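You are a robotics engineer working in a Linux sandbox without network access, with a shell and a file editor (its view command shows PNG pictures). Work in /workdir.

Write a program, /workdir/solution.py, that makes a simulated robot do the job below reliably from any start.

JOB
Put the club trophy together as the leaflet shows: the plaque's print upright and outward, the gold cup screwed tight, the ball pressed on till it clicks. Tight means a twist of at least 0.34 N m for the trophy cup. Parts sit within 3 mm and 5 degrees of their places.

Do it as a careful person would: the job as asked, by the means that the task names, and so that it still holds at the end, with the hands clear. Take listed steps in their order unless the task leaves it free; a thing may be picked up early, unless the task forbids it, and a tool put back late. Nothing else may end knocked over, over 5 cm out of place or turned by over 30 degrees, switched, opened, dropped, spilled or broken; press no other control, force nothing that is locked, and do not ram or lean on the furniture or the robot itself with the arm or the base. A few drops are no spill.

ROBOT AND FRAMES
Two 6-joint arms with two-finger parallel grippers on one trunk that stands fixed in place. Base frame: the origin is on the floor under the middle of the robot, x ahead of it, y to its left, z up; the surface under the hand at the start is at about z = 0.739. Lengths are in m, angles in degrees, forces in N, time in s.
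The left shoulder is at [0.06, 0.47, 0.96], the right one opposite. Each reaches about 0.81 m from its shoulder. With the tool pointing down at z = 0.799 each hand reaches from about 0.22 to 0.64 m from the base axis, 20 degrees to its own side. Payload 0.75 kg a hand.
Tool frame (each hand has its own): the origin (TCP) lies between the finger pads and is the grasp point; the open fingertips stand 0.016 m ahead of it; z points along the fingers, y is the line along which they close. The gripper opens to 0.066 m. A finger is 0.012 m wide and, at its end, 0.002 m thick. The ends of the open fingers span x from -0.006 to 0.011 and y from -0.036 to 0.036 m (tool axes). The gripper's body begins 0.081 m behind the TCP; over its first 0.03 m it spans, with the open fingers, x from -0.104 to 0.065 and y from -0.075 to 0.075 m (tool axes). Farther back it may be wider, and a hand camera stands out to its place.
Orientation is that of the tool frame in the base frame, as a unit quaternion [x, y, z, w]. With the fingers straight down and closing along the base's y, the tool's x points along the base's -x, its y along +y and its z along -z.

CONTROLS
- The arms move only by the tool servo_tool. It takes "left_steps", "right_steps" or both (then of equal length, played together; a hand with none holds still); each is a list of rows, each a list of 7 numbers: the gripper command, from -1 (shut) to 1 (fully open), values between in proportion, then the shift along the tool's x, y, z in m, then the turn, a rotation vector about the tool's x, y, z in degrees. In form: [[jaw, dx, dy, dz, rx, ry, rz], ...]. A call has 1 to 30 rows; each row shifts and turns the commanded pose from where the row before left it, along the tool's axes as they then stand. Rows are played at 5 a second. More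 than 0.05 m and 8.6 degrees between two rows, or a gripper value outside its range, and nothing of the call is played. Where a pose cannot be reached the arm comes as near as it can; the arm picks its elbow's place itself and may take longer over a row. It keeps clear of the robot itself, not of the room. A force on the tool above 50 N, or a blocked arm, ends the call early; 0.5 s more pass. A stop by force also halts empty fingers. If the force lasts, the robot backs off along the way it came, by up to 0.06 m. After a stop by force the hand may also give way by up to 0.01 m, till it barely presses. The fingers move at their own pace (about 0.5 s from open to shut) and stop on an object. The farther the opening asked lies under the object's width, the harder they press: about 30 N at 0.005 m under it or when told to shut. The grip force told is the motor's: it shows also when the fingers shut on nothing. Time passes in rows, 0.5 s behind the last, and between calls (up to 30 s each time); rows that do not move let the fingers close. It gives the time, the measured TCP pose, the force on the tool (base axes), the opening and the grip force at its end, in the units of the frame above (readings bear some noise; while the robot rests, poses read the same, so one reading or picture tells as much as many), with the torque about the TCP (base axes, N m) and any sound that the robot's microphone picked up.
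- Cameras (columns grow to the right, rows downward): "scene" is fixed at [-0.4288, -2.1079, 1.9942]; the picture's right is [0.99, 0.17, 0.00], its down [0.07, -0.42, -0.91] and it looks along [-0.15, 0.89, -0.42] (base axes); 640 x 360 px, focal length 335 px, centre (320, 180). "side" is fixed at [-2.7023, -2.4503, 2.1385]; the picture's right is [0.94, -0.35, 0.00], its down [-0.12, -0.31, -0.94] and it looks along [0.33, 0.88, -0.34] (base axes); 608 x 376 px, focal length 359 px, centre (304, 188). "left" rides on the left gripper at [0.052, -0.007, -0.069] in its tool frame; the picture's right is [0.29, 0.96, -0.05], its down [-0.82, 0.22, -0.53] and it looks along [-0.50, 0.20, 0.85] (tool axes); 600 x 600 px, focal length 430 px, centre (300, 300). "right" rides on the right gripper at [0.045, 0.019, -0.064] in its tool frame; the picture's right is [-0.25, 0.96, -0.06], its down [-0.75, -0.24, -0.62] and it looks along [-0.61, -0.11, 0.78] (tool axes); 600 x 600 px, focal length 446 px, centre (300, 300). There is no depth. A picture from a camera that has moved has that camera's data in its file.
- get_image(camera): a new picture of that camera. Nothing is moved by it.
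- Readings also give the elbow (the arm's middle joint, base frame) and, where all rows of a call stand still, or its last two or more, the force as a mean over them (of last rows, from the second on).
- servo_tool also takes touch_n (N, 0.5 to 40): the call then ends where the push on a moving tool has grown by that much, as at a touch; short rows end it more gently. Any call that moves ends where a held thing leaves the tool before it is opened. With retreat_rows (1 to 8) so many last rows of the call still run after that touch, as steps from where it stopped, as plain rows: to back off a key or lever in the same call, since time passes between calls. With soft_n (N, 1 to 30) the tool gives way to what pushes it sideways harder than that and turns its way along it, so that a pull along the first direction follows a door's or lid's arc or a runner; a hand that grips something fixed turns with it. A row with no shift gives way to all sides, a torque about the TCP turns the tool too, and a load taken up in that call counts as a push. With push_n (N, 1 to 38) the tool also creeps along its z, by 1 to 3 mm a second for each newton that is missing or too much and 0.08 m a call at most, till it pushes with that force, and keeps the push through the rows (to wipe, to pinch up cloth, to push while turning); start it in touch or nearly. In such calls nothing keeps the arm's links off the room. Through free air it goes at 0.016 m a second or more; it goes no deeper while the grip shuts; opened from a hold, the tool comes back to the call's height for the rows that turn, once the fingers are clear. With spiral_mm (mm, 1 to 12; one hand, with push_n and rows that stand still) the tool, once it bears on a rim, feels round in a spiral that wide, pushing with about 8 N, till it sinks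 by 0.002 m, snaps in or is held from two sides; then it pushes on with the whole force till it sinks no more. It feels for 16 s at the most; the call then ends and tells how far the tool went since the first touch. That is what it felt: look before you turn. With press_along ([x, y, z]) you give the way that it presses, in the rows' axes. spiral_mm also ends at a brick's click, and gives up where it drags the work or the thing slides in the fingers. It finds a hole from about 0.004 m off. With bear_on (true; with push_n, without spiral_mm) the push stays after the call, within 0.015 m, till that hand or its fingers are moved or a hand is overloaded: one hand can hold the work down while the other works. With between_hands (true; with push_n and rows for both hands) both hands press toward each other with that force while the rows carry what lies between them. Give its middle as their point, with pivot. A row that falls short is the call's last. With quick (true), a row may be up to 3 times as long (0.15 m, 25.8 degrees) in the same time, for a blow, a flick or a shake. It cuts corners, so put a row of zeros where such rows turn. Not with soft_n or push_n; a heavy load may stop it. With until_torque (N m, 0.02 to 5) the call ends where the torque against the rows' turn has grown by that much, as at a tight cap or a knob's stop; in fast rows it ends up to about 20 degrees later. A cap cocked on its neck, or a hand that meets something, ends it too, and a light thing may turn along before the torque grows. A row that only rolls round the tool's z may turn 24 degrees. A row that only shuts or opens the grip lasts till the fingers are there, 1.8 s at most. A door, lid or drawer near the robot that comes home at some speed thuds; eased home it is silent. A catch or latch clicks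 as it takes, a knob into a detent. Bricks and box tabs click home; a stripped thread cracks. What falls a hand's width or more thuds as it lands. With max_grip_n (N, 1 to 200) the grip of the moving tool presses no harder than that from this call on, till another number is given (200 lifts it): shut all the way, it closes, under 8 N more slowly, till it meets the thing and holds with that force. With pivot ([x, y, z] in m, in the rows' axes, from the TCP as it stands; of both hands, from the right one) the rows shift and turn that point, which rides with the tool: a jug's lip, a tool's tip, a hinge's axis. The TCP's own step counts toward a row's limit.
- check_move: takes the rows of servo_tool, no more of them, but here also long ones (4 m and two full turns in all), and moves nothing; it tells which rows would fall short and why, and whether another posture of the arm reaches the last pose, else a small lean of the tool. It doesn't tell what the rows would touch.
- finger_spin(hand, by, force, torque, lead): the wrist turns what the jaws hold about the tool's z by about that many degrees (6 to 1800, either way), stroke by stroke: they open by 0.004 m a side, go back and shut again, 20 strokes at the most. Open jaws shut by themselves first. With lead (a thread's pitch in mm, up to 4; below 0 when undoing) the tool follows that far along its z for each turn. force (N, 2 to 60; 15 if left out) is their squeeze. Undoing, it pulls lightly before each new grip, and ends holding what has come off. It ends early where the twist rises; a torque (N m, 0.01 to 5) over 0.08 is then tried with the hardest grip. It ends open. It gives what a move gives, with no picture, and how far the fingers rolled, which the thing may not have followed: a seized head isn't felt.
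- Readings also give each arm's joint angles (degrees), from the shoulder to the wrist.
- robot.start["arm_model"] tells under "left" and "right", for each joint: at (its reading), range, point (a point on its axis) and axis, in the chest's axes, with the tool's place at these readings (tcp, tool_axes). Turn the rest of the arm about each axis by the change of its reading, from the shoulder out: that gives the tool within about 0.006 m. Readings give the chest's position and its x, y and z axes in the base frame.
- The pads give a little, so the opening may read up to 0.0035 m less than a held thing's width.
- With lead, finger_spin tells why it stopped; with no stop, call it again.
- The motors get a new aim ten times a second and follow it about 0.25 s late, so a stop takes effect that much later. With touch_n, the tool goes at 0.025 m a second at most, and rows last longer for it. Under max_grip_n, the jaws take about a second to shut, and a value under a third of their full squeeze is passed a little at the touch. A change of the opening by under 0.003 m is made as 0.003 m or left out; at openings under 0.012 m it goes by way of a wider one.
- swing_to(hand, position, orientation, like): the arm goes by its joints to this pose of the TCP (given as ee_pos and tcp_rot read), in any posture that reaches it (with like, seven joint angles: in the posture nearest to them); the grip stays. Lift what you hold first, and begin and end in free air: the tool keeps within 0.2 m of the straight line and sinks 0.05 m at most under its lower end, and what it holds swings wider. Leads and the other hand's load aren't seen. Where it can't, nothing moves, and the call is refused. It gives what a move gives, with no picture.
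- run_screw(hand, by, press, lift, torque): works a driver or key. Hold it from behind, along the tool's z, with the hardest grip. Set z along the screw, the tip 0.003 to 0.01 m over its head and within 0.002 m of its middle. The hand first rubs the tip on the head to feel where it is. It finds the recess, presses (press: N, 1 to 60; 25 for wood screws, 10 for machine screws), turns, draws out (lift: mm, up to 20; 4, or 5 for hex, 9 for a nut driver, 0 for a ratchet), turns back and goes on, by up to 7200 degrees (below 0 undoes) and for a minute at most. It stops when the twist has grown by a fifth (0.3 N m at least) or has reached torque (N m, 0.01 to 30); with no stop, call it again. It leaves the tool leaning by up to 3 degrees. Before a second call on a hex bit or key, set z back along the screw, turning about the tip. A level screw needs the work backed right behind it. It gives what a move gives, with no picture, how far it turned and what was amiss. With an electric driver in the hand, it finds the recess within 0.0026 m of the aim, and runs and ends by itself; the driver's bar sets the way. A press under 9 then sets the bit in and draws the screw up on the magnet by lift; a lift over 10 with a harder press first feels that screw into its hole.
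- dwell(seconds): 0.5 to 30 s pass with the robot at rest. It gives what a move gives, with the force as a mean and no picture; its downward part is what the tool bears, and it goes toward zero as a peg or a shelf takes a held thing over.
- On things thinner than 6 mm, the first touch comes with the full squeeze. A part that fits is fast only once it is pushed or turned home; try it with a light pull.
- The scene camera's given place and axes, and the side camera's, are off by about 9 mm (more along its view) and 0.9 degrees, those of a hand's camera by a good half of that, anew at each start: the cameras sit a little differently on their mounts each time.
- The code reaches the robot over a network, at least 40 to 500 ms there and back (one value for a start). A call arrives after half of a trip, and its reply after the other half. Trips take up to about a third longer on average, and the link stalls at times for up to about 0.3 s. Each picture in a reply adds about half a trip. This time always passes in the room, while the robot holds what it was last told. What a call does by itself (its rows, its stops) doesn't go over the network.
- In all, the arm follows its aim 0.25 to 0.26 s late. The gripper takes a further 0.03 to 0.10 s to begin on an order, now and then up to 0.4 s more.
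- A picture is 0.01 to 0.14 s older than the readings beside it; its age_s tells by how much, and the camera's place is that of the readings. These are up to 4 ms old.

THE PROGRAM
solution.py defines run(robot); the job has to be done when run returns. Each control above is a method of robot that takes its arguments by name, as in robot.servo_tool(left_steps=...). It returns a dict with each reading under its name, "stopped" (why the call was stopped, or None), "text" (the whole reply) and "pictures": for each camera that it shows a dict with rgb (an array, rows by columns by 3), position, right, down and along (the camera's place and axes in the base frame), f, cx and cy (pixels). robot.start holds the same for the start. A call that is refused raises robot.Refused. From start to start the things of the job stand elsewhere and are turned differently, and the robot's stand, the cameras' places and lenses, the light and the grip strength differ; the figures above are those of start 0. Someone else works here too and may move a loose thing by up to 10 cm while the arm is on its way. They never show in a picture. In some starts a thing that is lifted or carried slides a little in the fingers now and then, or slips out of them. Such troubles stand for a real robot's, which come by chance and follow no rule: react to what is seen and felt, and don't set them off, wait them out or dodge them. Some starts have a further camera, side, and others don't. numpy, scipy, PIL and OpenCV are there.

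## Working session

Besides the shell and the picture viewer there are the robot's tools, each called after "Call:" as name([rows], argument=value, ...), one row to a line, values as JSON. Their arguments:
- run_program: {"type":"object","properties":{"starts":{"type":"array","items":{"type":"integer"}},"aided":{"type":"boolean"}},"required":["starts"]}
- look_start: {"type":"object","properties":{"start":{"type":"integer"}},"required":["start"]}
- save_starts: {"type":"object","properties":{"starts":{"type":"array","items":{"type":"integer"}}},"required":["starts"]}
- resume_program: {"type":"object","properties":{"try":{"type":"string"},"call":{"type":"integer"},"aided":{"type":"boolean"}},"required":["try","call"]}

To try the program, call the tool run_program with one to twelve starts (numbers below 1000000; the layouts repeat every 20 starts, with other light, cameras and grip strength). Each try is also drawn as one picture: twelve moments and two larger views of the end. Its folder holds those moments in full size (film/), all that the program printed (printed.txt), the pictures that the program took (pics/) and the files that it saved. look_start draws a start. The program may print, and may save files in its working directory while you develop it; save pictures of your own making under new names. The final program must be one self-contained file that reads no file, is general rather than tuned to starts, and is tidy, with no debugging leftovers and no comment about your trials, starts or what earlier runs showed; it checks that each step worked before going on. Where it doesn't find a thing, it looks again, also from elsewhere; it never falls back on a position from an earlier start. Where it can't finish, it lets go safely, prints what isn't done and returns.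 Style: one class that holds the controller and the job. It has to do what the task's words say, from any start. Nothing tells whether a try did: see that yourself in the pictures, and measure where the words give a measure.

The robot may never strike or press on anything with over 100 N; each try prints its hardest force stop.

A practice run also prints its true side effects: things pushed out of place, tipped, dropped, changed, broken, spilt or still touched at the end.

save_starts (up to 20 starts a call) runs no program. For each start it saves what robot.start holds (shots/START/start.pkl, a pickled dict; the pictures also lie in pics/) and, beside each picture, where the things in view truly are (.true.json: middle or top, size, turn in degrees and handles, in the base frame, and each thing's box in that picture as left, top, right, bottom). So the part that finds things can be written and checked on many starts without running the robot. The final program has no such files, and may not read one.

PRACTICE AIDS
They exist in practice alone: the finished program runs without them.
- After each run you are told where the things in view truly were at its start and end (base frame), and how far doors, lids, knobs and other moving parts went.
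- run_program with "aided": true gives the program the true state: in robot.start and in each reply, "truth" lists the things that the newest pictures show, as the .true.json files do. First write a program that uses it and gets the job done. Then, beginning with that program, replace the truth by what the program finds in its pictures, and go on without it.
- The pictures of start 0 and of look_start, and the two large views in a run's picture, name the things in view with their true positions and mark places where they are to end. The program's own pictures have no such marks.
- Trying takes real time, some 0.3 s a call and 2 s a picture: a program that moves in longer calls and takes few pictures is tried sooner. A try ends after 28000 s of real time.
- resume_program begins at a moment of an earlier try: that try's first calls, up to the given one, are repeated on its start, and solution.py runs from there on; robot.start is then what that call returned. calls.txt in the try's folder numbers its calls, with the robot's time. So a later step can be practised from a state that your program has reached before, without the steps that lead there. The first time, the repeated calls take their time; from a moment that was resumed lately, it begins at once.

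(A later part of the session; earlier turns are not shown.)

```bash
cd /workdir && cat src/j_job.py
```

```text
    # ------------------------------------------------------------ the base

    def rod(self):
        return self.place("base") @ shift(y=ROD_Y * MM * self.size)

    def choose_site(self):
        """Chooses where the rod is to stand so that both arms work at ease. Gives the loose parts in the way."""
        rod, slot = self.rod()[:2, 3], self.goal("plaque")[:2, 3]
        sites = np.array([rod, *itertools.product(np.arange(0.26, 0.48, 0.01), np.arange(-0.15, 0.155, 0.01))])
        moves, shoulders = sites - rod, np.array([T[:2, 3] for T in SHOULDER.values()])
        reach = cdist(sites, shoulders)
        slot_reach = norm(slot + moves - shoulders[norm(shoulders - self.middle("plaque")[:2], axis=1).argmin()], axis=1)
        deck = self.footprint("base")[:, 0].min() + moves[:, 0] - DECK.corners[:, 0].max()
        edge = ((self.footprint("base") + moves[:, None]) @ self.bench[1, :2]).min(1) + self.bench[1, 3] - TABLE_EDGE
        empty = "plaque" not in self.done
        excess = [(reach.min(1) - 0.505) / 0.015, (reach.max(1) - 0.56) / 0.06, empty * (slot_reach - 0.53) / 0.025,
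                  2 - deck / 0.015, 5 - edge / 0.005]
        cost = (np.maximum(excess, 0) ** 2).sum(0) + (1 + self.drags ** 2) * moves.any(1) + 5 * norm(moves, axis=1)
        blocks = {}
        for name in self.things():
            if name != "base" and self.parent[name] == "room":
                points = self.footprint(name) - np.linspace(0, 1, 8)[:, None, None, None] * moves[:, None]
                local = (points - self.place("base")[:2, 3]) @ self.place("base")[:2, :2] / self.size
                room = norm(np.maximum(np.abs(local - self.forms["base"].middle[:2]) - self.forms["base"].half[:2], 0), axis=-1)
                room = room.min(-1)
                blocked = room.min(0) < np.minimum(room[0] - 1e-6, 0.018)
                if name in RELAYS:
                    front = np.abs(local[-1] - SEATS["plaque"].pose[:2, 3])
                    blocks[name] = blocked | (front < (0.04, 0.03)).all(-1).any(-1) & (empty and name in ("cup", "column"))
                    cost += 2 * blocks[name]
                else:
                    cost += np.where(blocked, np.inf, 2 * ramp(room[-1], 0.04, 0) ** 2)
        self.site = sites[cost.argmin()]
        return [name for name in blocks if blocks[name][cost.argmin()]]

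    def drag(self):
        """Slides the base to its site by the foot of the rod, or of the column round it."""
        def move():
            return np.r_[self.site - self.rod()[:2, 3], 0]

        self.drags += 1
        leans = np.array([-65, -55, -45, -35, -25, 25, 35, 45, 55, 65])
        width = KINDS["column"].grips[0].width if self.parent["column"] == "base" else ROD_WIDTH
        riders = [name for name in self.things() if "base" in (name, *self.bearers(name))]
        grips = (shift(0, ROD_Y * MM * self.size, 0.06 * self.size) @ about_z(np.arange(0, 360, 10))[:, None]
                 @ about_y(180 + leans) @ inv(PADS)).reshape(-1, 4, 4)
        tools, gap = self.place("base") @ grips, self.opening(width)
        costs = [self.effort(hand, [tools @ shift(z=-back) for back in (0, 0.025, 0.055)], gap, [OTHER[hand]])
                 + self.effort(hand, [pose(p=share * move()) @ tools @ shift(z=-back) for share, back in
                                      ((0, 0), (0.5, 0), (1, 0), (1, 0.055))], gap, [OTHER[hand], *riders])
                 + tools[:, 2, 2] - np.abs(tools[:, :3, 1] @ unit(move())) + (np.inf if self.held(hand) else 0)
                 for hand in HANDS]
        hand, best = cheapest(costs, "no hand can slide the base")
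        self.park(OTHER[hand])
        self.approach(hand, "base", grips[best], gap)
        self.widths[hand] = width
        self.set_jaws(hand, 0)
        start, way = self.tool(hand), move()
        try:
            for force in (5, 9, 13):
                if self.grasped(hand) and (self.tool(hand) - start)[:3, 3] @ unit(way) < norm(way) - 3 * MM:
                    self.glide(hand, pose(p=way) @ start, 5 * MM, force * unit(way))
            self.lean(hand, 0)
        finally:
            self.state["base"] = shift(*(self.tool(hand) - start)[:2, 3]) @ self.state["base"]
            self.loosen("base", spread((3, 3, 0), (0, 0, 12)), self.rod())
            self.withdraw(hand)
        view = self.inspect("base")
        self.require(view, "base")
        self.inspect("base", [view])

    def set_up_base(self):
        """Makes the next move towards having the base within easy reach."""
        in_the_way = self.choose_site()
        if in_the_way:
            self.fetch(in_the_way[0], aside=True)
        elif norm(self.site - self.rod()[:2, 3]) > MM:
            self.drag()
        elif not self.done:
            self.done.append("base")

    # ------------------------------------------------------------ making parts fast

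    def come_from_above(self, name, grips, gap):
        """Brings the better placed hand down onto a seated part, as upright as it can and its wrist mid-range, and names it."""
        seat = pose(self.goal(name)[:3, :3], self.place(name)[:3, 3])
        tools = (seat @ about_z(np.arange(0, 360, 5))[:, None] @ grips).reshape(-1, 4, 4)
        costs = [self.effort(hand, [tools, tools @ shift(z=-0.055)], gap, (name, OTHER[hand]))
                 + 0.1 * np.abs(np.nan_to_num(self.solve(hand, tools)[:, 5])) + 12 * norm(tools[:, :2, 2], axis=1)
                 + 10 * norm((seat - SHOULDER[hand])[:2, 3]) for hand in HANDS]
        hand, best = cheapest(costs, f"no hand can get over the {name}")
        self.park(OTHER[hand])
        self.approach(hand, name, inv(self.place(name)) @ tools[best], gap)
        return hand

    def twist(self, hand):
        """The clockwise torque of a hand that points down."""
        return -np.dot(self.reply[hand + "_moment"], forward(hand, self.joints[hand])[:3, 2])

    def roll(self, hand, degrees):
        """Turns the wrist alone, and gives the twist that it then bears."""
        self.command(hand, [self.aims[hand] + np.eye(6)[5] * SENSE[hand] * degrees * DEG])
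        return self.twist(hand)

    def steady(self, hand):
        """Holds the base down with the fingertips of a hand, and tells whether it could get there."""
        spots = shift(*np.transpose(list(itertools.product((-50, 0, 50), (-44, -14, 10, 44), [BLOCK_TOP]))))
        ways = about_z(np.arange(0, 360, 20))[:, None] @ about_y(np.array([120, 135, 150, 210, 225, 240]))
        tools = (self.place("base") @ scaled(spots, MM * self.size)[:, None, None] @ ways @ TIPS).reshape(-1, 4, 4)
        cost = self.effort(hand, [HOVER @ tools @ shift(z=-back) for back in (0, 0.02, 0.05)], 0.012, margin=0.03)
        cost -= 30 * norm((tools @ inv(TIPS) - self.rod())[:, :2, 3], axis=1)
        if np.isfinite(cost).any():
            self.bear_on(hand, tools[cost.argmin()], 0.012, 30)
        return np.isfinite(cost).any()

    def tighten(self, hand):
        """Turns the held cup on, a little at a time, while the other hand steadies the base. Gives the twist reached."""
        self.loosen("base", spread((1, 1, 0), (0, 0, 10)), self.rod())
        self.look(hand, "base")
        steadied = self.steady(OTHER[hand])
        try:
            self.lean(hand, 2 if steadied else 15)
            twists = [self.roll(hand, 1)]
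            while np.mean(twists[-2:]) < AMPLE_TWIST and len(twists) < 17:
                twists.append(self.roll(hand, 2.5))
        finally:
            if steadied:
                self.lift_off(OTHER[hand])
        return np.sort(twists)[-2:].mean()

    def screw(self):
        """Runs the cup down its thread by the wrist alone, feeling the twist after every few degrees, and tightens it."""
        def regrip():
            self.lean(hand, 0)
            self.set_jaws(hand, FULL_GAP)
            wound_up = np.r_[self.joints[hand][:5], -158 * DEG * SENSE[hand]]
            self.follow(hand, resample(hand, [self.joints[hand], wound_up], 1, 7.5 * DEG), TOUCH)
            self.loosen("base", spread((2, 2, 0), 0))
            self.loosen("cup", spread((0, 0, 1), 0))
            self.require(self.look(hand, "cup"), "cup")
            self.settle(hand, pose(self.tool(hand)[:3, :3], (self.place("cup") @ grip)[:3, 3]), PADS, 1.2 * MM)
            self.set_jaws(hand, 0)
            if not self.grasped(hand):
                raise RuntimeError("the fingers missed the cup")
            self.lean(hand, 6)

        def stroke():
            regrip()
            return any(all(self.roll(hand, step) > 0.15 for step in (14, 1, 1)) for _ in range(20))

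        grip = shift(z=0.05 * self.size) @ about_y(180) @ shift(z=-0.008)
        hand = self.come_from_above("cup", grip, FULL_GAP)
        self.widths[hand] = KINDS["cup"].grips[0].width
        try:
            if any(stroke() for _ in range(10)) and self.tighten(hand) > ENOUGH_TWIST:
                self.fast.add("cup")
            self.lean(hand, 0)
        finally:
            self.loosen("base", spread((2, 2, 0), (0, 0, 12)), self.rod())
            self.unsettle("cup")
            self.withdraw(hand)
        self.require(self.inspect("base"), "base")
        if "cup" not in self.fast:
            raise RuntimeError("the cup isn't tight yet")

    def press(self):
        """Presses the ball down with the fingertips, ever harder, till it clicks."""
        above = about_y(np.array([0, -8, 8, -15, 15])) @ shift(z=GLOBE.sphere * self.size + 0.018) @ about_y(180)
        hand = self.come_from_above("ball", above, 0.01)
        self.glide(hand, shift(z=-4 * MM) @ self.tool(hand), 2 * MM, TOUCH)
        try:
            for force in range(6, 60, 4):
                self.lean(hand, force)
                if "ball" in self.fast or self.reply[hand + "_contact_force"][2] > 41:
                    break
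        finally:
            self.unsettle("ball")
            self.glide(hand, shift(z=0.04) @ self.tool(hand), force=TOUCH)
        if "ball" not in self.fast:
            raise RuntimeError("the ball didn't click")

    # ------------------------------------------------------------ the job

    def seated(self, name, proud):
        """Whether pictures show a part in its seat. If the first one doesn't, others are taken."""
        views = []
        while len(views) < 3:
            views.append(self.inspect(name, views, (35, 25, 50, 65)))
            T = inv(self.goal(name)) @ self.place(name)
            fits = norm(T[:2, 3]) < 3 * MM and -4 * MM < T[2, 3] < proud * self.size + 2.5 * MM
            straight = name == "ball" or angle(T[:3, 2], EZ) < 5 * DEG and self.misfit(name)[0] < 4 * MM
            if views[-1].seen[name] > 0 and fits and straight:
                return True
        if sum(view.seen[name] for view in views) < 0 or T[2, 3] < -4 * MM:
            self.offered = name if name in RELAYS else None
            self.lose(name)
        return False

    def fetch(self, name, aside=False):
        """Takes a part in a grip that suits its seat or, failing that or if it is to go aside, a place on the table."""
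        seated = self.parent[name] != "room"
        if self.forms[name] is GLOBE and not seated:
            self.find_peg()
        views = []
        while self.forms[name] is BLANK and len(views) < 3 and not (views and self.place(name)[2, 1] > 0.6):
            views.append(self.inspect(name, views, (45, 35, 55, 70), -4 * self.place(name)[:3, 1]))
            self.read_print(views[-1])
        if name == "column" and self.place(name)[2, 2] < 0.5 and not seated:
            ends = self.state[name] @ scaled(COLUMN_ENDS, self.size)
            self.state[name] = min(ends, key=lambda T: self.options(name, T)[0].min() - T[2, 2])
        costs, plans = self.options(name, self.place(name), seated)
        if not np.isfinite(costs).any():
            if name in ("plaque", "disc", "column") and not seated and self.slide_out(name):
                return
            raise RuntimeError(f"no hand can take the {name}")
        onward = self.options(name, self.goal(name), True)[0]
        if name not in RELAYS:
            onward = np.minimum(onward, DETOUR)
        elif aside or (costs + onward).min() > costs.min() + DETOUR:
            stop = self.relay(name, lambda _, there: (costs + there).min() - costs.min())
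            onward = self.options(name, stop)[0]
        self.pick(name, plans[(costs + onward).argmin()])

    def deliver(self, hand, name):
        least = self.options(name, self.goal(name), True)[0].min()
        if self.forms[name] is BLANK:
            self.show_print(hand)
        elif self.forms[name] is GLOBE:
            self.find_peg()
        elif self.leaving(hand, name, self.goal(name), seated=True)[0] < least + DETOUR:
            self.insert(hand, name)
        elif np.isinf(least):
            raise RuntimeError(f"no hand can put the {name} in")
        elif name in RELAYS:
            self.put_down(hand, name)
        else:
            self.hand_over(hand, name)

    def secure(self, name):
        """Checks a part that was put in, and makes it fast or takes it out again."""
        fasten = None if name in self.fast else dict(cup=self.screw, ball=self.press).get(name)
        if self.seated(name, SEATS[name].proud if fasten else 0):
            if fasten:
                fasten()
            else:
                self.done.append(name)
        elif name in self.fast:
            self.fast.discard("cup")
            raise RuntimeError(f"the {name} isn't home")
        else:
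            self.fetch(name)

    def advance(self, name):
        """Makes the next move of a step, whatever has happened so far."""
        for hand in HANDS:
            if self.held(hand) and not self.grasped(hand):
                self.lose(self.held(hand))
        self.find_missing()
        if self.done and norm(self.site - self.rod()[:2, 3]) > 0.025:
            name = "base"
        for hand in HANDS:
            if self.held(hand) in RELAYS.keys() - {name}:
                self.put_down(hand, self.held(hand))
        if name == "base":
            self.set_up_base()
        elif self.parent[name] == "room":
            self.fetch(name)
        elif self.parent[name] in HANDS:
            self.deliver(self.parent[name], name)
        else:
            self.secure(name)

    def accomplish(self, name):
        """Keeps at a step until it is done or hopeless, and tells which. If a trouble comes back, it looks anew
        and gives up some of the room that it keeps round the arms."""
        self.daring, troubles = 0.0, set()
        for _ in range(PATIENCE):
            try:
                self.advance(name)
            except (RuntimeError, self.robot.Refused) as trouble:
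                print(f"{name}: {trouble}")
                if str(trouble) in troubles:
                    self.daring = min(self.daring + 3 * MM, 12 * MM)
                    if self.parent.get(name) == "room":
                        self.forget(name)
                troubles.add(str(trouble))
            except LookupError as trouble:
                print(trouble)
                break
            if name in self.done:
                break
        return name in self.done

    def stand_back(self, hand):
        """Lowers what a hand still holds onto a free place, lets go and takes the hand away."""
        name = self.held(hand)
        if name:
            length = max(apply(inv(self.tool(hand)), self.corners(name))[:, 2].max(), 0.016)
            spots = shift(*np.transpose(self.free_spots(name)), self.table + length)
            tools = (spots[:, None] @ about_z(np.arange(0, 360, 30)) @ about_y(180)).reshape(-1, 4, 4)
            down = tools[self.effort(hand, [HOVER @ tools], margin=0.04, tips=1).argmin()]
            self.travel(hand, shift(z=0.03) @ down)
            self.touch_down(hand, down)
            self.release(hand, name, "room")
        self.park(hand)

    def build(self):
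        for hand in HANDS:
            self.photograph(hand, self.robot.start["pictures"][hand])
            self.anchor(hand)
        steps = ["base", *SEATS]
        all(self.accomplish(name) for name in steps)
        for hand in sorted(HANDS, key=lambda h: bool(self.held(h))):
            try:
                self.stand_back(hand)
            except (RuntimeError, LookupError, self.robot.Refused) as trouble:
                print(f"the {hand} hand isn't clear: {trouble}")
        left = [name for name in SEATS if name not in self.done]
        print("Not done: " + ", ".join(left) if left else "The trophy is put together.")
```

```bash
cd /workdir && python dev/pics.py 039_start52 3 420 398:bal 400:bal 408:bal 413:bal 415:bal 419:bal -f; ls runs/039_start52 | head -20
```

```text
calls.txt
film
film.png
fits.pkl
log.txt
pics
printed.txt
replies.pkl
solution.py
state_114.pkl
state_117.pkl
state_128.pkl
state_152.pkl
state_154.pkl
state_165.pkl
state_181.pkl
state_2.pkl
state_372.pkl
state_374.pkl
state_390.pkl
```

View /tmp/m.png

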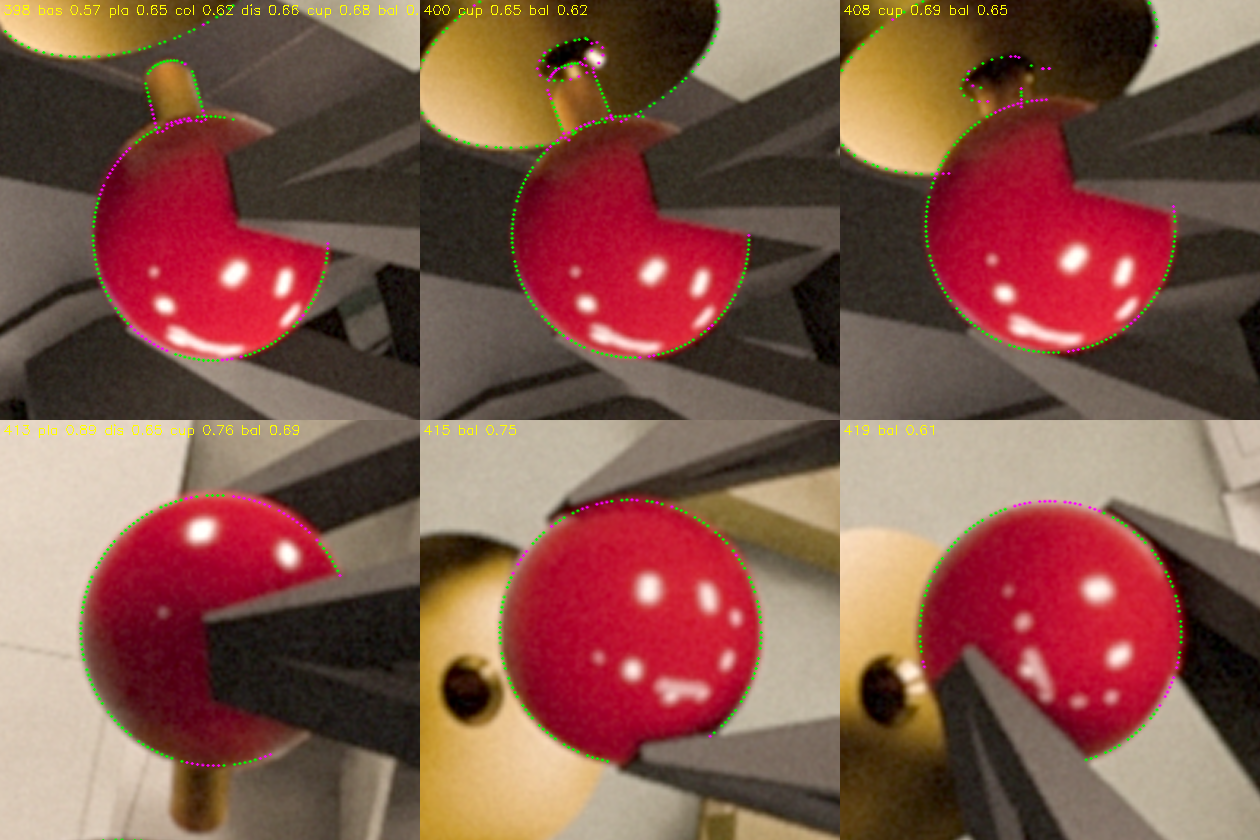

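```bash
cd /workdir && grep -n "" runs/039_start52/log.txt | awk -F: '{print}' | sed -n '1,3p'; awk '$1>=372 && $1<=440' runs/039_start52/log.txt | cut -c1-200 | head -120
```

```text
1:2 == survey t 2 cpu 1
2:28 == identify ball t 54 cpu 2
3:28 == found? ball room [ 313. -286.  770.] [0. 0. 1.]
372 look right  bas(0.5 s0.72 d1.4) 
372 == seated cup t 685 cpu 86
374 look right  cup(0.8 s0.80 d0.6) 
374 == seated? cup True [-0.4 -0.0 0.4 | -0.1 0.1 0.0]
374 == find_peg t 688 cpu 87
376 look right  bal(1.0 s0.91 d1.4) 
379 look right  bal(1.0 s0.74 d0.3) 
379 == pick ball right cost 0.8 tilt 80 [-0.  1. -0.] at [ 320. -282.  769.] up -0.42 t 701 cpu 88
382 look right  bal(0.9 s0.85 d0.7) 
383  glide [-0.1 1.3 0.9 | 0.2 -0.0 -0.2] F [0.5, 2.2, 3.1] gap 46.8 
384 look right  bal(0.8 s0.81 d0.9) 
385  settle 1 [-0.6 0.3 -3.9 | -0.7 1.1 0.5] -> [0.4 0.1 0.4 | -0.3 0.7 0.1]
386  glide [0.3 2.1 -0.8 | 0.4 -0.1 -0.1] F [-1.2, 1.9, 2.7] gap 46.8 
387  settle 1 [2.1 1.0 -2.4 | -0.1 0.3 0.3] -> [-0.0 1.3 0.0 | 0.2 0.1 0.2]
389  glide [-1.0 0.3 -1.6 | -0.0 0.3 0.0] F [1.3, 1.2, -4.7] gap 32.1 [-210.6 -53.7 -131.8 | -34.3 35.8 0.0]
390 look right  bal(0.7 s0.83 d0.5) ball [-210.3 -54.3 -132.1 | -34.8 34.9 0.0]
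390 == insert right ball t 721 cpu 89
393 look right  bal(0.8 s0.89 d0.4) ball [-0.6 0.0 31.1 | -3.0 1.5 0.0]
396 look left  pla(0.2 s0.60 d1.7) dis(0.8 s0.68 d0.7) cup(0.8 s0.66 d0.3) bal(0.8 s0.67 d2.0) ball [1.0 1.0 30.7 | -4.1 1.1 0.0]
398 look left  bas(0.5 s0.57 d1.1) pla(0.7 s0.65 d5.8!) col(0.2 s0.62 d1.1) dis(0.8 s0.66 d1.0) cup(0.8 s0.68 d0.4) bal(0.8 s0.56 d0.8) ball [1.1 1.1 30.3 | -4.2 1.2 0.0]
399  glide [-0.6 -0.1 -2.6 | -0.3 -0.1 0.2] F [-2.8, -0.7, 0.8] gap 32.1 [-0.5 0.4 15.3 | -0.2 0.2 0.0]
400 look left  cup(0.8 s0.65 d0.0) bal(0.8 s0.62 d3.5!) ball [3.7 1.5 15.8 | 1.3 -4.7 0.0]
404  settle 4 [0.4 3.9 1.0 | 4.7 -1.1 0.0] -> [0.0 -0.8 -1.0 | 0.1 -0.1 0.0]
405  glide [1.0 -0.1 6.0 | 0.6 -0.3 -0.2] F [-3.8, -3.3, 7.2] gap 32.1 [0.7 -1.0 11.0 | -0.0 -0.7 0.0]
407 look right  bal(0.7 s0.84 d2.3) ball [-1.0 -1.5 9.1 | -0.4 3.6 0.0]
408 look left  cup(0.7 s0.69 d0.8) bal(0.6 s0.65 d1.6!) ball [-5.0 -6.4 9.6 | -12.8 15.8 0.0]
409  glide [-0.0 -0.3 -1.6 | -0.3 0.0 0.0] F [-0.4, -0.6, -3.7] gap 32.1 [-5.3 -6.5 29.3 | -12.9 16.0 0.0]
410 look right  bal(0.8 s0.76 d2.4) ball [-5.2 -8.8 28.8 | -14.9 12.4 0.0]
413 look left  pla(0.4 s0.89 d3.4) dis(0.8 s0.65 d1.2) cup(0.8 s0.76 d0.3) bal(0.8 s0.69 d1.3) ball [-5.6 -7.9 28.4 | -14.9 12.4 0.0]
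413 XX insert RuntimeError('the ball has turned in the fingers') <
413 == find_peg t 771 cpu 93
415 look left  bal(0.9 s0.75 d0.6) ball [-5.6 -7.9 28.6 | -15.0 12.4 0.0]
417 look left  bal(0.8 s0.69 d1.7) ball [-5.6 -7.4 28.8 | -14.9 12.4 0.0]
419 look left  bal(0.8 s0.61 d0.5) ball [-5.7 -7.3 28.9 | -14.9 12.4 0.0]
421 look left  bal(0.8 s0.80 d0.9) ball [-5.7 -7.2 28.9 | -14.9 12.4 0.0]
423 look left  bal(0.8 s0.60 d1.0) ball [-5.9 -7.2 29.0 | -14.9 12.4 0.0]
423 XX find_peg RuntimeError("the ball's peg doesn't show") <
423 == find_peg t 799 cpu 98
425 look left  bal(0.8 s0.77 d0.6) ball [-5.8 -7.1 29.0 | -14.9 12.4 0.0]
427 look left  bal(0.8 s0.72 d0.5) ball [-5.8 -7.1 29.0 | -14.9 12.4 0.0]
429 look left  bal(0.8 s0.60 d0.5) ball [-5.8 -7.1 29.1 | -14.9 12.4 0.0]
431 look left  bal(0.8 s0.74 d0.6) ball [-5.8 -7.0 29.2 | -14.9 12.4 0.0]
433 look left  bal(0.8 s0.67 d0.7) ball [-5.7 -7.0 29.3 | -14.9 12.4 0.0]
433 XX find_peg RuntimeError("the ball's peg doesn't show") <
433 == find_peg t 824 cpu 103
435 look left  bal(0.8 s0.78 d0.3) ball [-5.7 -7.0 29.3 | -14.9 12.4 0.0]
437 look left  bal(0.8 s0.70 d0.3) ball [-5.7 -7.0 29.3 | -14.9 12.4 0.0]
439 look left  bal(0.8 s0.61 d0.4) ball [-5.7 -7.0 29.4 | -14.9 12.4 0.0]
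```

```bash
cd /workdir && cat src/c_parts.py; ls runs/039_start52/*.pkl | tr '\n' ' '; cat dev/t_go.py
```

```text
# ---------------------------------------------------------------- the kit
# Nominal sizes in mm. The kit's true size is one factor that is estimated along with the poses.

BLOCK_TOP, BLOCK_FRONT, ROD_Y, ROD_TOP = 39.4, -57.7, -14.1, 123.0
ROD_WIDTH = 6 * MM
SOCKETS = (shift(-36.7, 28.1, 67.6) @ about_y(22), shift(36.7, 46.2, 67.6) @ about_y(-22))


def base_shape():
    rod, front = shift(y=ROD_Y), BLOCK_FRONT - 9.5
    pieces = [
        box((-64.7, 64.7), (BLOCK_FRONT, -BLOCK_FRONT), (0, BLOCK_TOP), foot=0.4,
            spots=[("stone", (x, y, BLOCK_TOP), EZ) for x in (-55, -25, 25, 55) for y in (-48, -15, 15)]),
        lathe([(12.2, BLOCK_TOP), (10.7, 46.7)], [(0, 1.5), (1, 1.5)], spots=[("mirror", 7, 46.7, 0, 1)], frame=rod),
        lathe([(2.9, 46.7), (2.9, ROD_TOP - 1), (1.9, ROD_TOP)], [(2, 1)], frame=rod),
        box((-42, 42), (front, BLOCK_FRONT), (1.9, 5), weight=0.7)]
    pieces += [lathe([(8.35, -27), (8.35, 0)], [(1, 2)], [(5.3, -1.4, -0.7, 0.7)],
                     [("gold", 8.35, -12, 1, 0), ("mirror", 6.5, 0, 0, 1)], socket, weight=2) for socket in SOCKETS]
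    for side in (-1, 1):
        pieces.append(box(sorted((36.8 * side, 44.8 * side)), (front, front + 1.2), (1.9, 39.2),
                          spots=[("gold", (40 * side, front, z), -EY) for z in (12, 30)]))
        pieces.append(box(sorted((40.9 * side, 44.8 * side)), (front + 0.4, BLOCK_FRONT), (1.9, 39.2),
                          spots=[("mirror", (42.5 * side, front + 4.5, 39.2), EZ)]))
    return shape(pieces)


def column_shape():
    return shape([lathe([(20, 0.7), (20, 3.5), (19.8, 8), (19.8, 52), (20, 56.5), (19.8, 60), (19.3, 60.6)],
                        [(0, 0.4), (1, 1), (2, 1.5), (3, 1.5), (4, 1.5), (5, 1)],
                        [(13.2, 58.5, -0.7, 0.7), (14.5, 60.6, 0, 1)],
                        [("blue", 20, 20, 1, 0), ("blue", 20, 42, 1, 0), ("blue", 16.5, 60, 0, 1), ("dark", 7, 58, 0, 1)])])


def disc_shape():
    return shape([lathe([(27, 1), (27, 10.8), (25.6, 12.2)], [(0, 0.4), (1, 1)], [(3.4, 10.5, -0.7, 0.7), (5, 12.2, 0, 1)],
                        [("pale", 12, 12, 0, 1), ("pale", 22, 12, 0, 1), ("dark", 1, 10.5, 0, 1)])])


def cup_shape():
    return shape([
        lathe([(7.1, 23), (12.7, 26), (20.8, 33), (24.3, 42), (25.3, 51), (26, 60.3)], [(5, 1)],
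              [(4.3, 58.7, -0.7, 0.7), (5.7, 60.3, 0, 1)],
              [("mirror", 12, 60, 0, 1), ("mirror", 22, 60, 0, 1), ("gold", 24, 44, 1, -0.2)]),
        lathe([(7.1, 12.8), (7.1, 23)]),
        lathe([(17.9, 0), (17.9, 3.6), (7.1, 12.8)], [(0, 1), (1, 0.7)], spots=[("gold", 13, 7, 0.7, 0.7)])])


def peg_piece():
    return lathe([(2.8, -27.9), (3.85, -26.8), (3.85, -16.6)], [(0, 2), (2, 1)], weight=3,
                 spots=[("mirror", 3.85, -20, 1, 0), ("mirror", 3.85, -25, 1, 0), ("mirror", 1.5, -27.9, 0, -1)])


def plaque_shape(faces=(("mirror", -1), ("dark", 1))):
    spots = [(colour, (x, 2 * side, z), side * EY) for colour, side in faces for x in (-32, -22, 22, 32) for z in (8, 28, 40)]
    return shape([box((-40, 40), (-2, 2), (0, 50), spots=spots)])


def cue_shape():
    return shape([lathe([(3.4, 0), (4.65, 1.3), (4.6, 69.3), (4.55, 73.4), (3, 162), (2.9, 168), (2.85, 170)],
                        [(0, 2), (2, 3), (3, 2), (4, 2), (5, 2), (6, 3)],
                        spots=[("dark", 4.6, 45, 1, 0), ("dark", 4.6, 62, 1, 0), ("wood", 4.2, 95, 1, 0),
                               ("wood", 3.6, 130, 1, 0), ("blue", 1, 170, 0, 1)])])


def stand_shape(filled=False):
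    pieces = [box((-30, 30), (-30, 30), (0, 4.2), foot=0.5,
                  spots=[("wood", (x, y, 4.2), EZ) for x in (-22, 0, 22) for y in (-24, 24)])]
    pieces += [box((-30, 30), sorted((3.1 * side, 16.3 * side)), (4.2, 20.2), foot=0.3,
                   spots=[("wood", (x, 10 * side, 20.2), EZ) for x in (-22, 0, 22)]) for side in (-1, 1)]
    return shape(pieces + [box((-40, 40), (-2, 2), (4.5, 54.5))] * filled)


def rack_shape():
    holes = [lathe([(5.6, 0), (5.6, 1)], holes=[(5.6, 27.7, 0, 1)], frame=shift(x)).edges for x in (-55, 0, 55)]
    return shape([box((-85, 85), (-22.5, 22.5), (0, 27.7), foot=0.5, lines=holes,
                      spots=[("wood", (x, side * y, z), n) for x in (-75, -28, 28, 75) for side in (-1, 1)
                             for y, z, n in ((14, 27.7, EZ), (22.5, 17, side * EY))])])


def finger_piece(side, gap, back, front, **options):
    """A length of finger between two sections, each given as (z, lowest x, highest x, inner y, outer y)."""
    return block([[[(s[i], side * (gap / MM / 2 + s[j]), s[0]) for s in (back, front)] for j in (3, 4)] for i in (1, 2)],
                 **options)


def fingertip_shape(gap):
    return shape([finger_piece(side, gap, (-15, -15.5, 13.2, 3.3, 15.4), (16.2, -4.5, 5.6, 0.1, 1.8), foot=0,
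                               spots=[("dark", (x, side * gap / MM / 2, z), -side * EY) for x, z in ((0, 10), (0, 3), (7, -8))])
                  for side in (-1, 1)], crease=0)


def gripper_shape(gap, whole):
    """What hides things: the fingers, a little enlarged, and if whole also the rest of the hand."""
    pieces = [finger_piece(side, gap, (-60, -33, 25.5, 6.5, 37), (17, -5.3, 6.3, -0.6, 2.4)) for side in (-1, 1)]
    if whole:
        pieces += [box((-30, 30), (-75, 75), (-112, -62)), box((-104, 65), (-28, 28), (-135, -81)),
                   box((35, 65), (-28, 28), (-81, -55)), box((-32, 32), (-32, 32), (-230, -110))]
    return shape(pieces)


def turned(step, *postures, arc=360):
    """The postures, each at every step of degrees about the vertical."""
    return np.concatenate([about_z(np.arange(0, arc, step)) @ scaled(p, MM) for p in postures or [pose()]])


def holds(width, tilt, places, copies=(pose(),), frame=pose(), price=0):
    """Grips across width at each of the places (x and z on the part, z on the fingers). The tool points along the
    frame's -z or leans from it by up to tilt; copies are the symmetries of the part that give further grips."""
    rows = list(itertools.product(enumerate(places), range(-tilt, tilt + 1, 10), copies))
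    return Record(width=width * MM, pads=np.array([place[2] for (_, place), _, _ in rows]) * MM,
                  poses=np.array([T @ shift(x * MM, 0, z * MM) @ frame @ about_y(180 + lean) for (_, (x, z, _)), lean, T in rows]),
                  prices=np.array([price + 0.2 * rank + (lean / 55) ** 2 for (rank, _), lean, _ in rows]))


def kind(form, colours, rests=None, fallen=None, support=0.55, grips=(), tumbles=0, doubt=0.0):
    """One of the colours shows on the thing. A true fit reaches support, and doubt more in a search. rests and fallen
    are its poses on a table; so many tumbles stand for all the ways in which it may come to lie on other things."""
    turns = pose(Rotation.random(tumbles + 1, np.random.default_rng(0)).as_matrix()) @ shift(*-form.middle)
    return Record(form=form, colours=[BINS + COLOURS.index(c) for c in colours.split()], rests=rests, fallen=fallen,
                  tumbled=shift(z=np.geomspace(0.015, 0.13, tumbles + 1)) @ turns, support=support, doubt=doubt, grips=grips)


def seat(host, T, depth, tolerance, tip=0, span=0, proud=0):
    """A part belongs at T in host. Its end at z = tip, span wide to either side, enters depth before that and must be
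    aimed within tolerance. Until it is screwed or pressed home, it stands proud by so much."""
    return Record(host=host, pose=scaled(T, MM), depth=depth * MM, tolerance=tolerance * MM, tip=tip * MM,
                  ends=np.array([(-span, 0, tip), (span, 0, tip)]) * MM, proud=proud * MM)


UPRIGHT = pose()[None]
GLOBE, PEG, BLANK = shape([globe(17, "red")], sphere=17), shape([peg_piece()]), plaque_shape(faces=())
BACK_TO_FRONT, UPSIDE_DOWN = about_z(180), shift(z=50 * MM) @ about_y(180)
FLIPS = pose(), BACK_TO_FRONT, UPSIDE_DOWN, UPSIDE_DOWN @ BACK_TO_FRONT
COLUMN_ENDS = np.array([pose(), shift(z=61 * MM) @ about_y(180)])
CUP_ON_SIDE, BALL_RESTS = shift(-30, 0, 17.7) @ about_y(81), shift(z=17) @ about_y(np.array([70, 100, 135]))
CUE = kind(cue_shape(), "wood", None, turned(6, shift(-85, 0, 4.7) @ about_y(90.5)), 0.5,
           [holds(7, 90, [(0, 152, 8), (0, 130, 8), (0, 108, 8), (0, 145, 14), (0, 105, 14), (0, 70, 14)])], 500)
KINDS = {
    "ball": kind(shape([globe(17, "red"), peg_piece()], sphere=17), "red", shift(z=17 * MM)[None],
                 grips=[holds(34, 180, [(0, 0, 8)]), holds(34, 180, [(0, 0, 8)], about_x(np.array([-22, 22])), price=1),
                        holds(34, 110, [(0, 0, 8)], about_x(np.array([-46, 46])), price=2),
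                        holds(41, 170, [(0, 0, 8)], about_x(np.array([-66, -46, 46, 66])), price=8)], tumbles=5),
    "column": kind(column_shape(), "blue", UPRIGHT, turned(12, shift(-30, 0, 20) @ about_y(90), arc=180), 0.46,
                   [holds(40, 90, [(0, 42, 7), (0, 50, 7)])], 400),
    "cup": kind(cup_shape(), "gold", UPRIGHT, np.r_[turned(12, CUP_ON_SIDE), turned(360, shift(z=60.3) @ about_y(180))],
                grips=[holds(51, 150, [(0, 52, 8), (0, 47, 10)])], tumbles=500),
    "disc": kind(disc_shape(), "pale", UPRIGHT, None, 0.5, [holds(54, 50, [(0, 7, 11), (0, 8.5, 12)])], 300),
    "rack": kind(rack_shape(), "wood", turned(6, about_z(180), arc=180)),
    "base": kind(base_shape(), "gold", turned(8), support=0.48),
    "stand": kind(stand_shape(), "wood", turned(8, about_z(180), arc=180), support=0.5),
    "plaque": kind(plaque_shape(), "mirror dark", turned(8, shift(z=2.3)),
                   turned(8, shift(0, -25, 2) @ about_x(-90), shift(0, 25, 2) @ about_x(90), arc=180),
                   grips=[holds(4, 60, [(0, 43, 10), (-28, 43, 10), (28, 43, 10)], FLIPS),
                          holds(50, 50, [(22, 25, 15), (-22, 25, 15), (22, 25, 18), (-22, 25, 18)], FLIPS, about_x(90))],
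                   tumbles=700, doubt=0.13),
    "first cue": CUE,
    "second cue": CUE}
RACK_HOLES = "rack", [shift(x, 0, 5) for x in (-55, 0, 55)]
HOLDERS = {"plaque": ("stand", [shift(z=4.5)]), "first cue": RACK_HOLES, "second cue": RACK_HOLES}

# How a part may be set down to be taken anew. The other parts are passed from hand to hand.
RELAYS = dict(column=UPRIGHT, disc=UPRIGHT, cup=np.r_[UPRIGHT, turned(60, CUP_ON_SIDE)], ball=turned(60, *BALL_RESTS))

# The steps of the leaflet, in its order.
SEATS = {
    "plaque": seat("base", shift(0, BLOCK_FRONT - 5, 5), 34.2, 0.5, span=30),
    "column": seat("base", shift(0, ROD_Y, BLOCK_TOP), 7.3, 1.0),
    "disc": seat("base", shift(0, ROD_Y, BLOCK_TOP + 60), 23.6, 0.7),
    "cup": seat("base", shift(0, ROD_Y, BLOCK_TOP + 72), 11.6, 0.6, proud=4.6),
    "ball": seat("cup", shift(z=77.2), 11, 0.7, tip=-27.9, proud=1.6),
    "first cue": seat("base", SOCKETS[0] @ shift(z=-25), 25, 0.7),
    "second cue": seat("base", SOCKETS[1] @ shift(z=-25), 25, 0.7)}

# The cup is tight at 0.34 N m; the wrist's friction reads as twist too, so these readings are asked for.
ENOUGH_TWIST, AMPLE_TWIST = 0.5, 0.74
CLICKS = "snap", "click"

# What a new grip is worth against awkward postures, and how many moves a step may take.
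DETOUR, PATIENCE = 7.0, 24

# Leaflets lean behind and beside the rack, and other work lies beyond them: the arms keep out of there.
BACKDROP = shape([block([[[(x, y, 0), (x, y + 65, 280)] for y in (80, 600)] for x in (-900, -240)]),
                  block([[[(x, y, 0), (x, y + 85, 280)] for y in (92, 600)] for x in (-240, 900)]),
                  block([[[(x, y, 0), (x + 50, y, 280)] for y in (-35, 600)] for x in (195, 900)]),
                  box((330, 900), (-300, 0), (0, 80))])
TABLE_EDGE = -0.25

# Where the left hand surveys the table from (x, y, heading, lean); the right one mirrors it.
STATIONS = np.array([(0.38, 0.40, 65, 10), (0.25, 0.18, 0, 5), (0.31, 0.06, 25, -5), (0.3, 0.04, -90, 15), (0.36, 0.17, -60, 0)])
runs/039_start52/fits.pkl runs/039_start52/replies.pkl runs/039_start52/state_114.pkl runs/039_start52/state_117.pkl runs/039_start52/state_128.pkl runs/039_start52/state_152.pkl runs/039_start52/state_154.pkl runs/039_start52/state_165.pkl runs/039_start52/state_181.pkl runs/039_start52/state_2.pkl runs/039_start52/state_372.pkl runs/039_start52/state_374.pkl runs/039_start52/state_390.pkl runs/039_start52/state_413.pkl runs/039_start52/state_423.pkl runs/039_start52/state_433.pkl runs/039_start52/state_443.pkl runs/039_start52/state_453.pkl runs/039_start52/state_46.pkl runs/039_start52/state_463.pkl runs/039_start52/state_473.pkl runs/039_start52/state_483.pkl runs/039_start52/state_493.pkl runs/039_start52/state_503.pkl runs/039_start52/state_513.pkl runs/039_start52/state_523.pkl runs/039_start52/state_533.pkl runs/039_start52/state_543.pkl runs/039_start52/state_553.pkl runs/039_start52/state_563.pkl runs/039_start52/state_573.pkl runs/039_start52/state_583.pkl runs/039_start52/state_593.pkl runs/039_start52/state_60.pkl runs/039_start52/state_603.pkl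 runs/039_start52/state_613.pkl runs/039_start52/state_623.pkl runs/039_start52/state_81.pkl runs/039_start52/state_84.pkl runs/039_start52/state_97.pkl runs/039_start52/state_end.pkl def run(robot):
    b=revive(robot,*GO[START]);b.commanded={};b.__dict__.setdefault('fast',set())
    for h in HANDS: b.anchor(h)
    all(b.accomplish(n) for n in list(SEATS)[len(b.done)-1:UPTO])
    for h in sorted(HANDS,key=lambda h:bool(b.held(h))): b.stand_back(h)
    print(b.done)
```

```bash
cd /workdir && grep -n "insert\|XX\|seated?" runs/039_start45/log.txt | head -20
```

```text
66:83 == insert right plaque t 191 cpu 78
108:143 XX insert RuntimeError("the plaque doesn't go in") <
109:143 == insert right plaque t 290 cpu 86
146:206 XX insert RuntimeError("the plaque doesn't go in") <
147:206 == insert right plaque t 397 cpu 95
165:235 == seated? plaque True [1.1 0.3 -3.1 | 0.4 0.5 0.2]
175:247 == insert left column t 481 cpu 100
190:269 == seated? column True [-0.5 0.5 0.4 | -0.0 0.2 0.0]
200:282 == insert left disc t 565 cpu 105
216:302 == seated? disc True [0.0 0.4 0.8 | 0.5 -0.4 0.0]
226:315 == insert left cup t 630 cpu 109
241:336 == seated? cup True [-0.4 -0.3 4.9 | -0.2 -0.2 0.0]
279:499 == seated? cup True [-0.2 -0.3 0.4 | 0.2 -0.2 0.0]
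313:545 == insert right ball t 1022 cpu 125
329:565 == seated? ball True [1.0 1.0 1.5 | -0.1 0.3 0.0]
341:583 == seated? ball True [2.5 -1.1 1.4 | -0.1 0.3 0.0]
351:595 == insert right first cue t 1122 cpu 131
371:629 == seated? first cue True [0.8 -0.5 1.1 | 0.2 0.1 -0.0]
381:641 == insert left second cue t 1214 cpu 137
397:662 == seated? second cue True [1.4 -0.6 1.4 | 0.6 -1.0 0.0]
```

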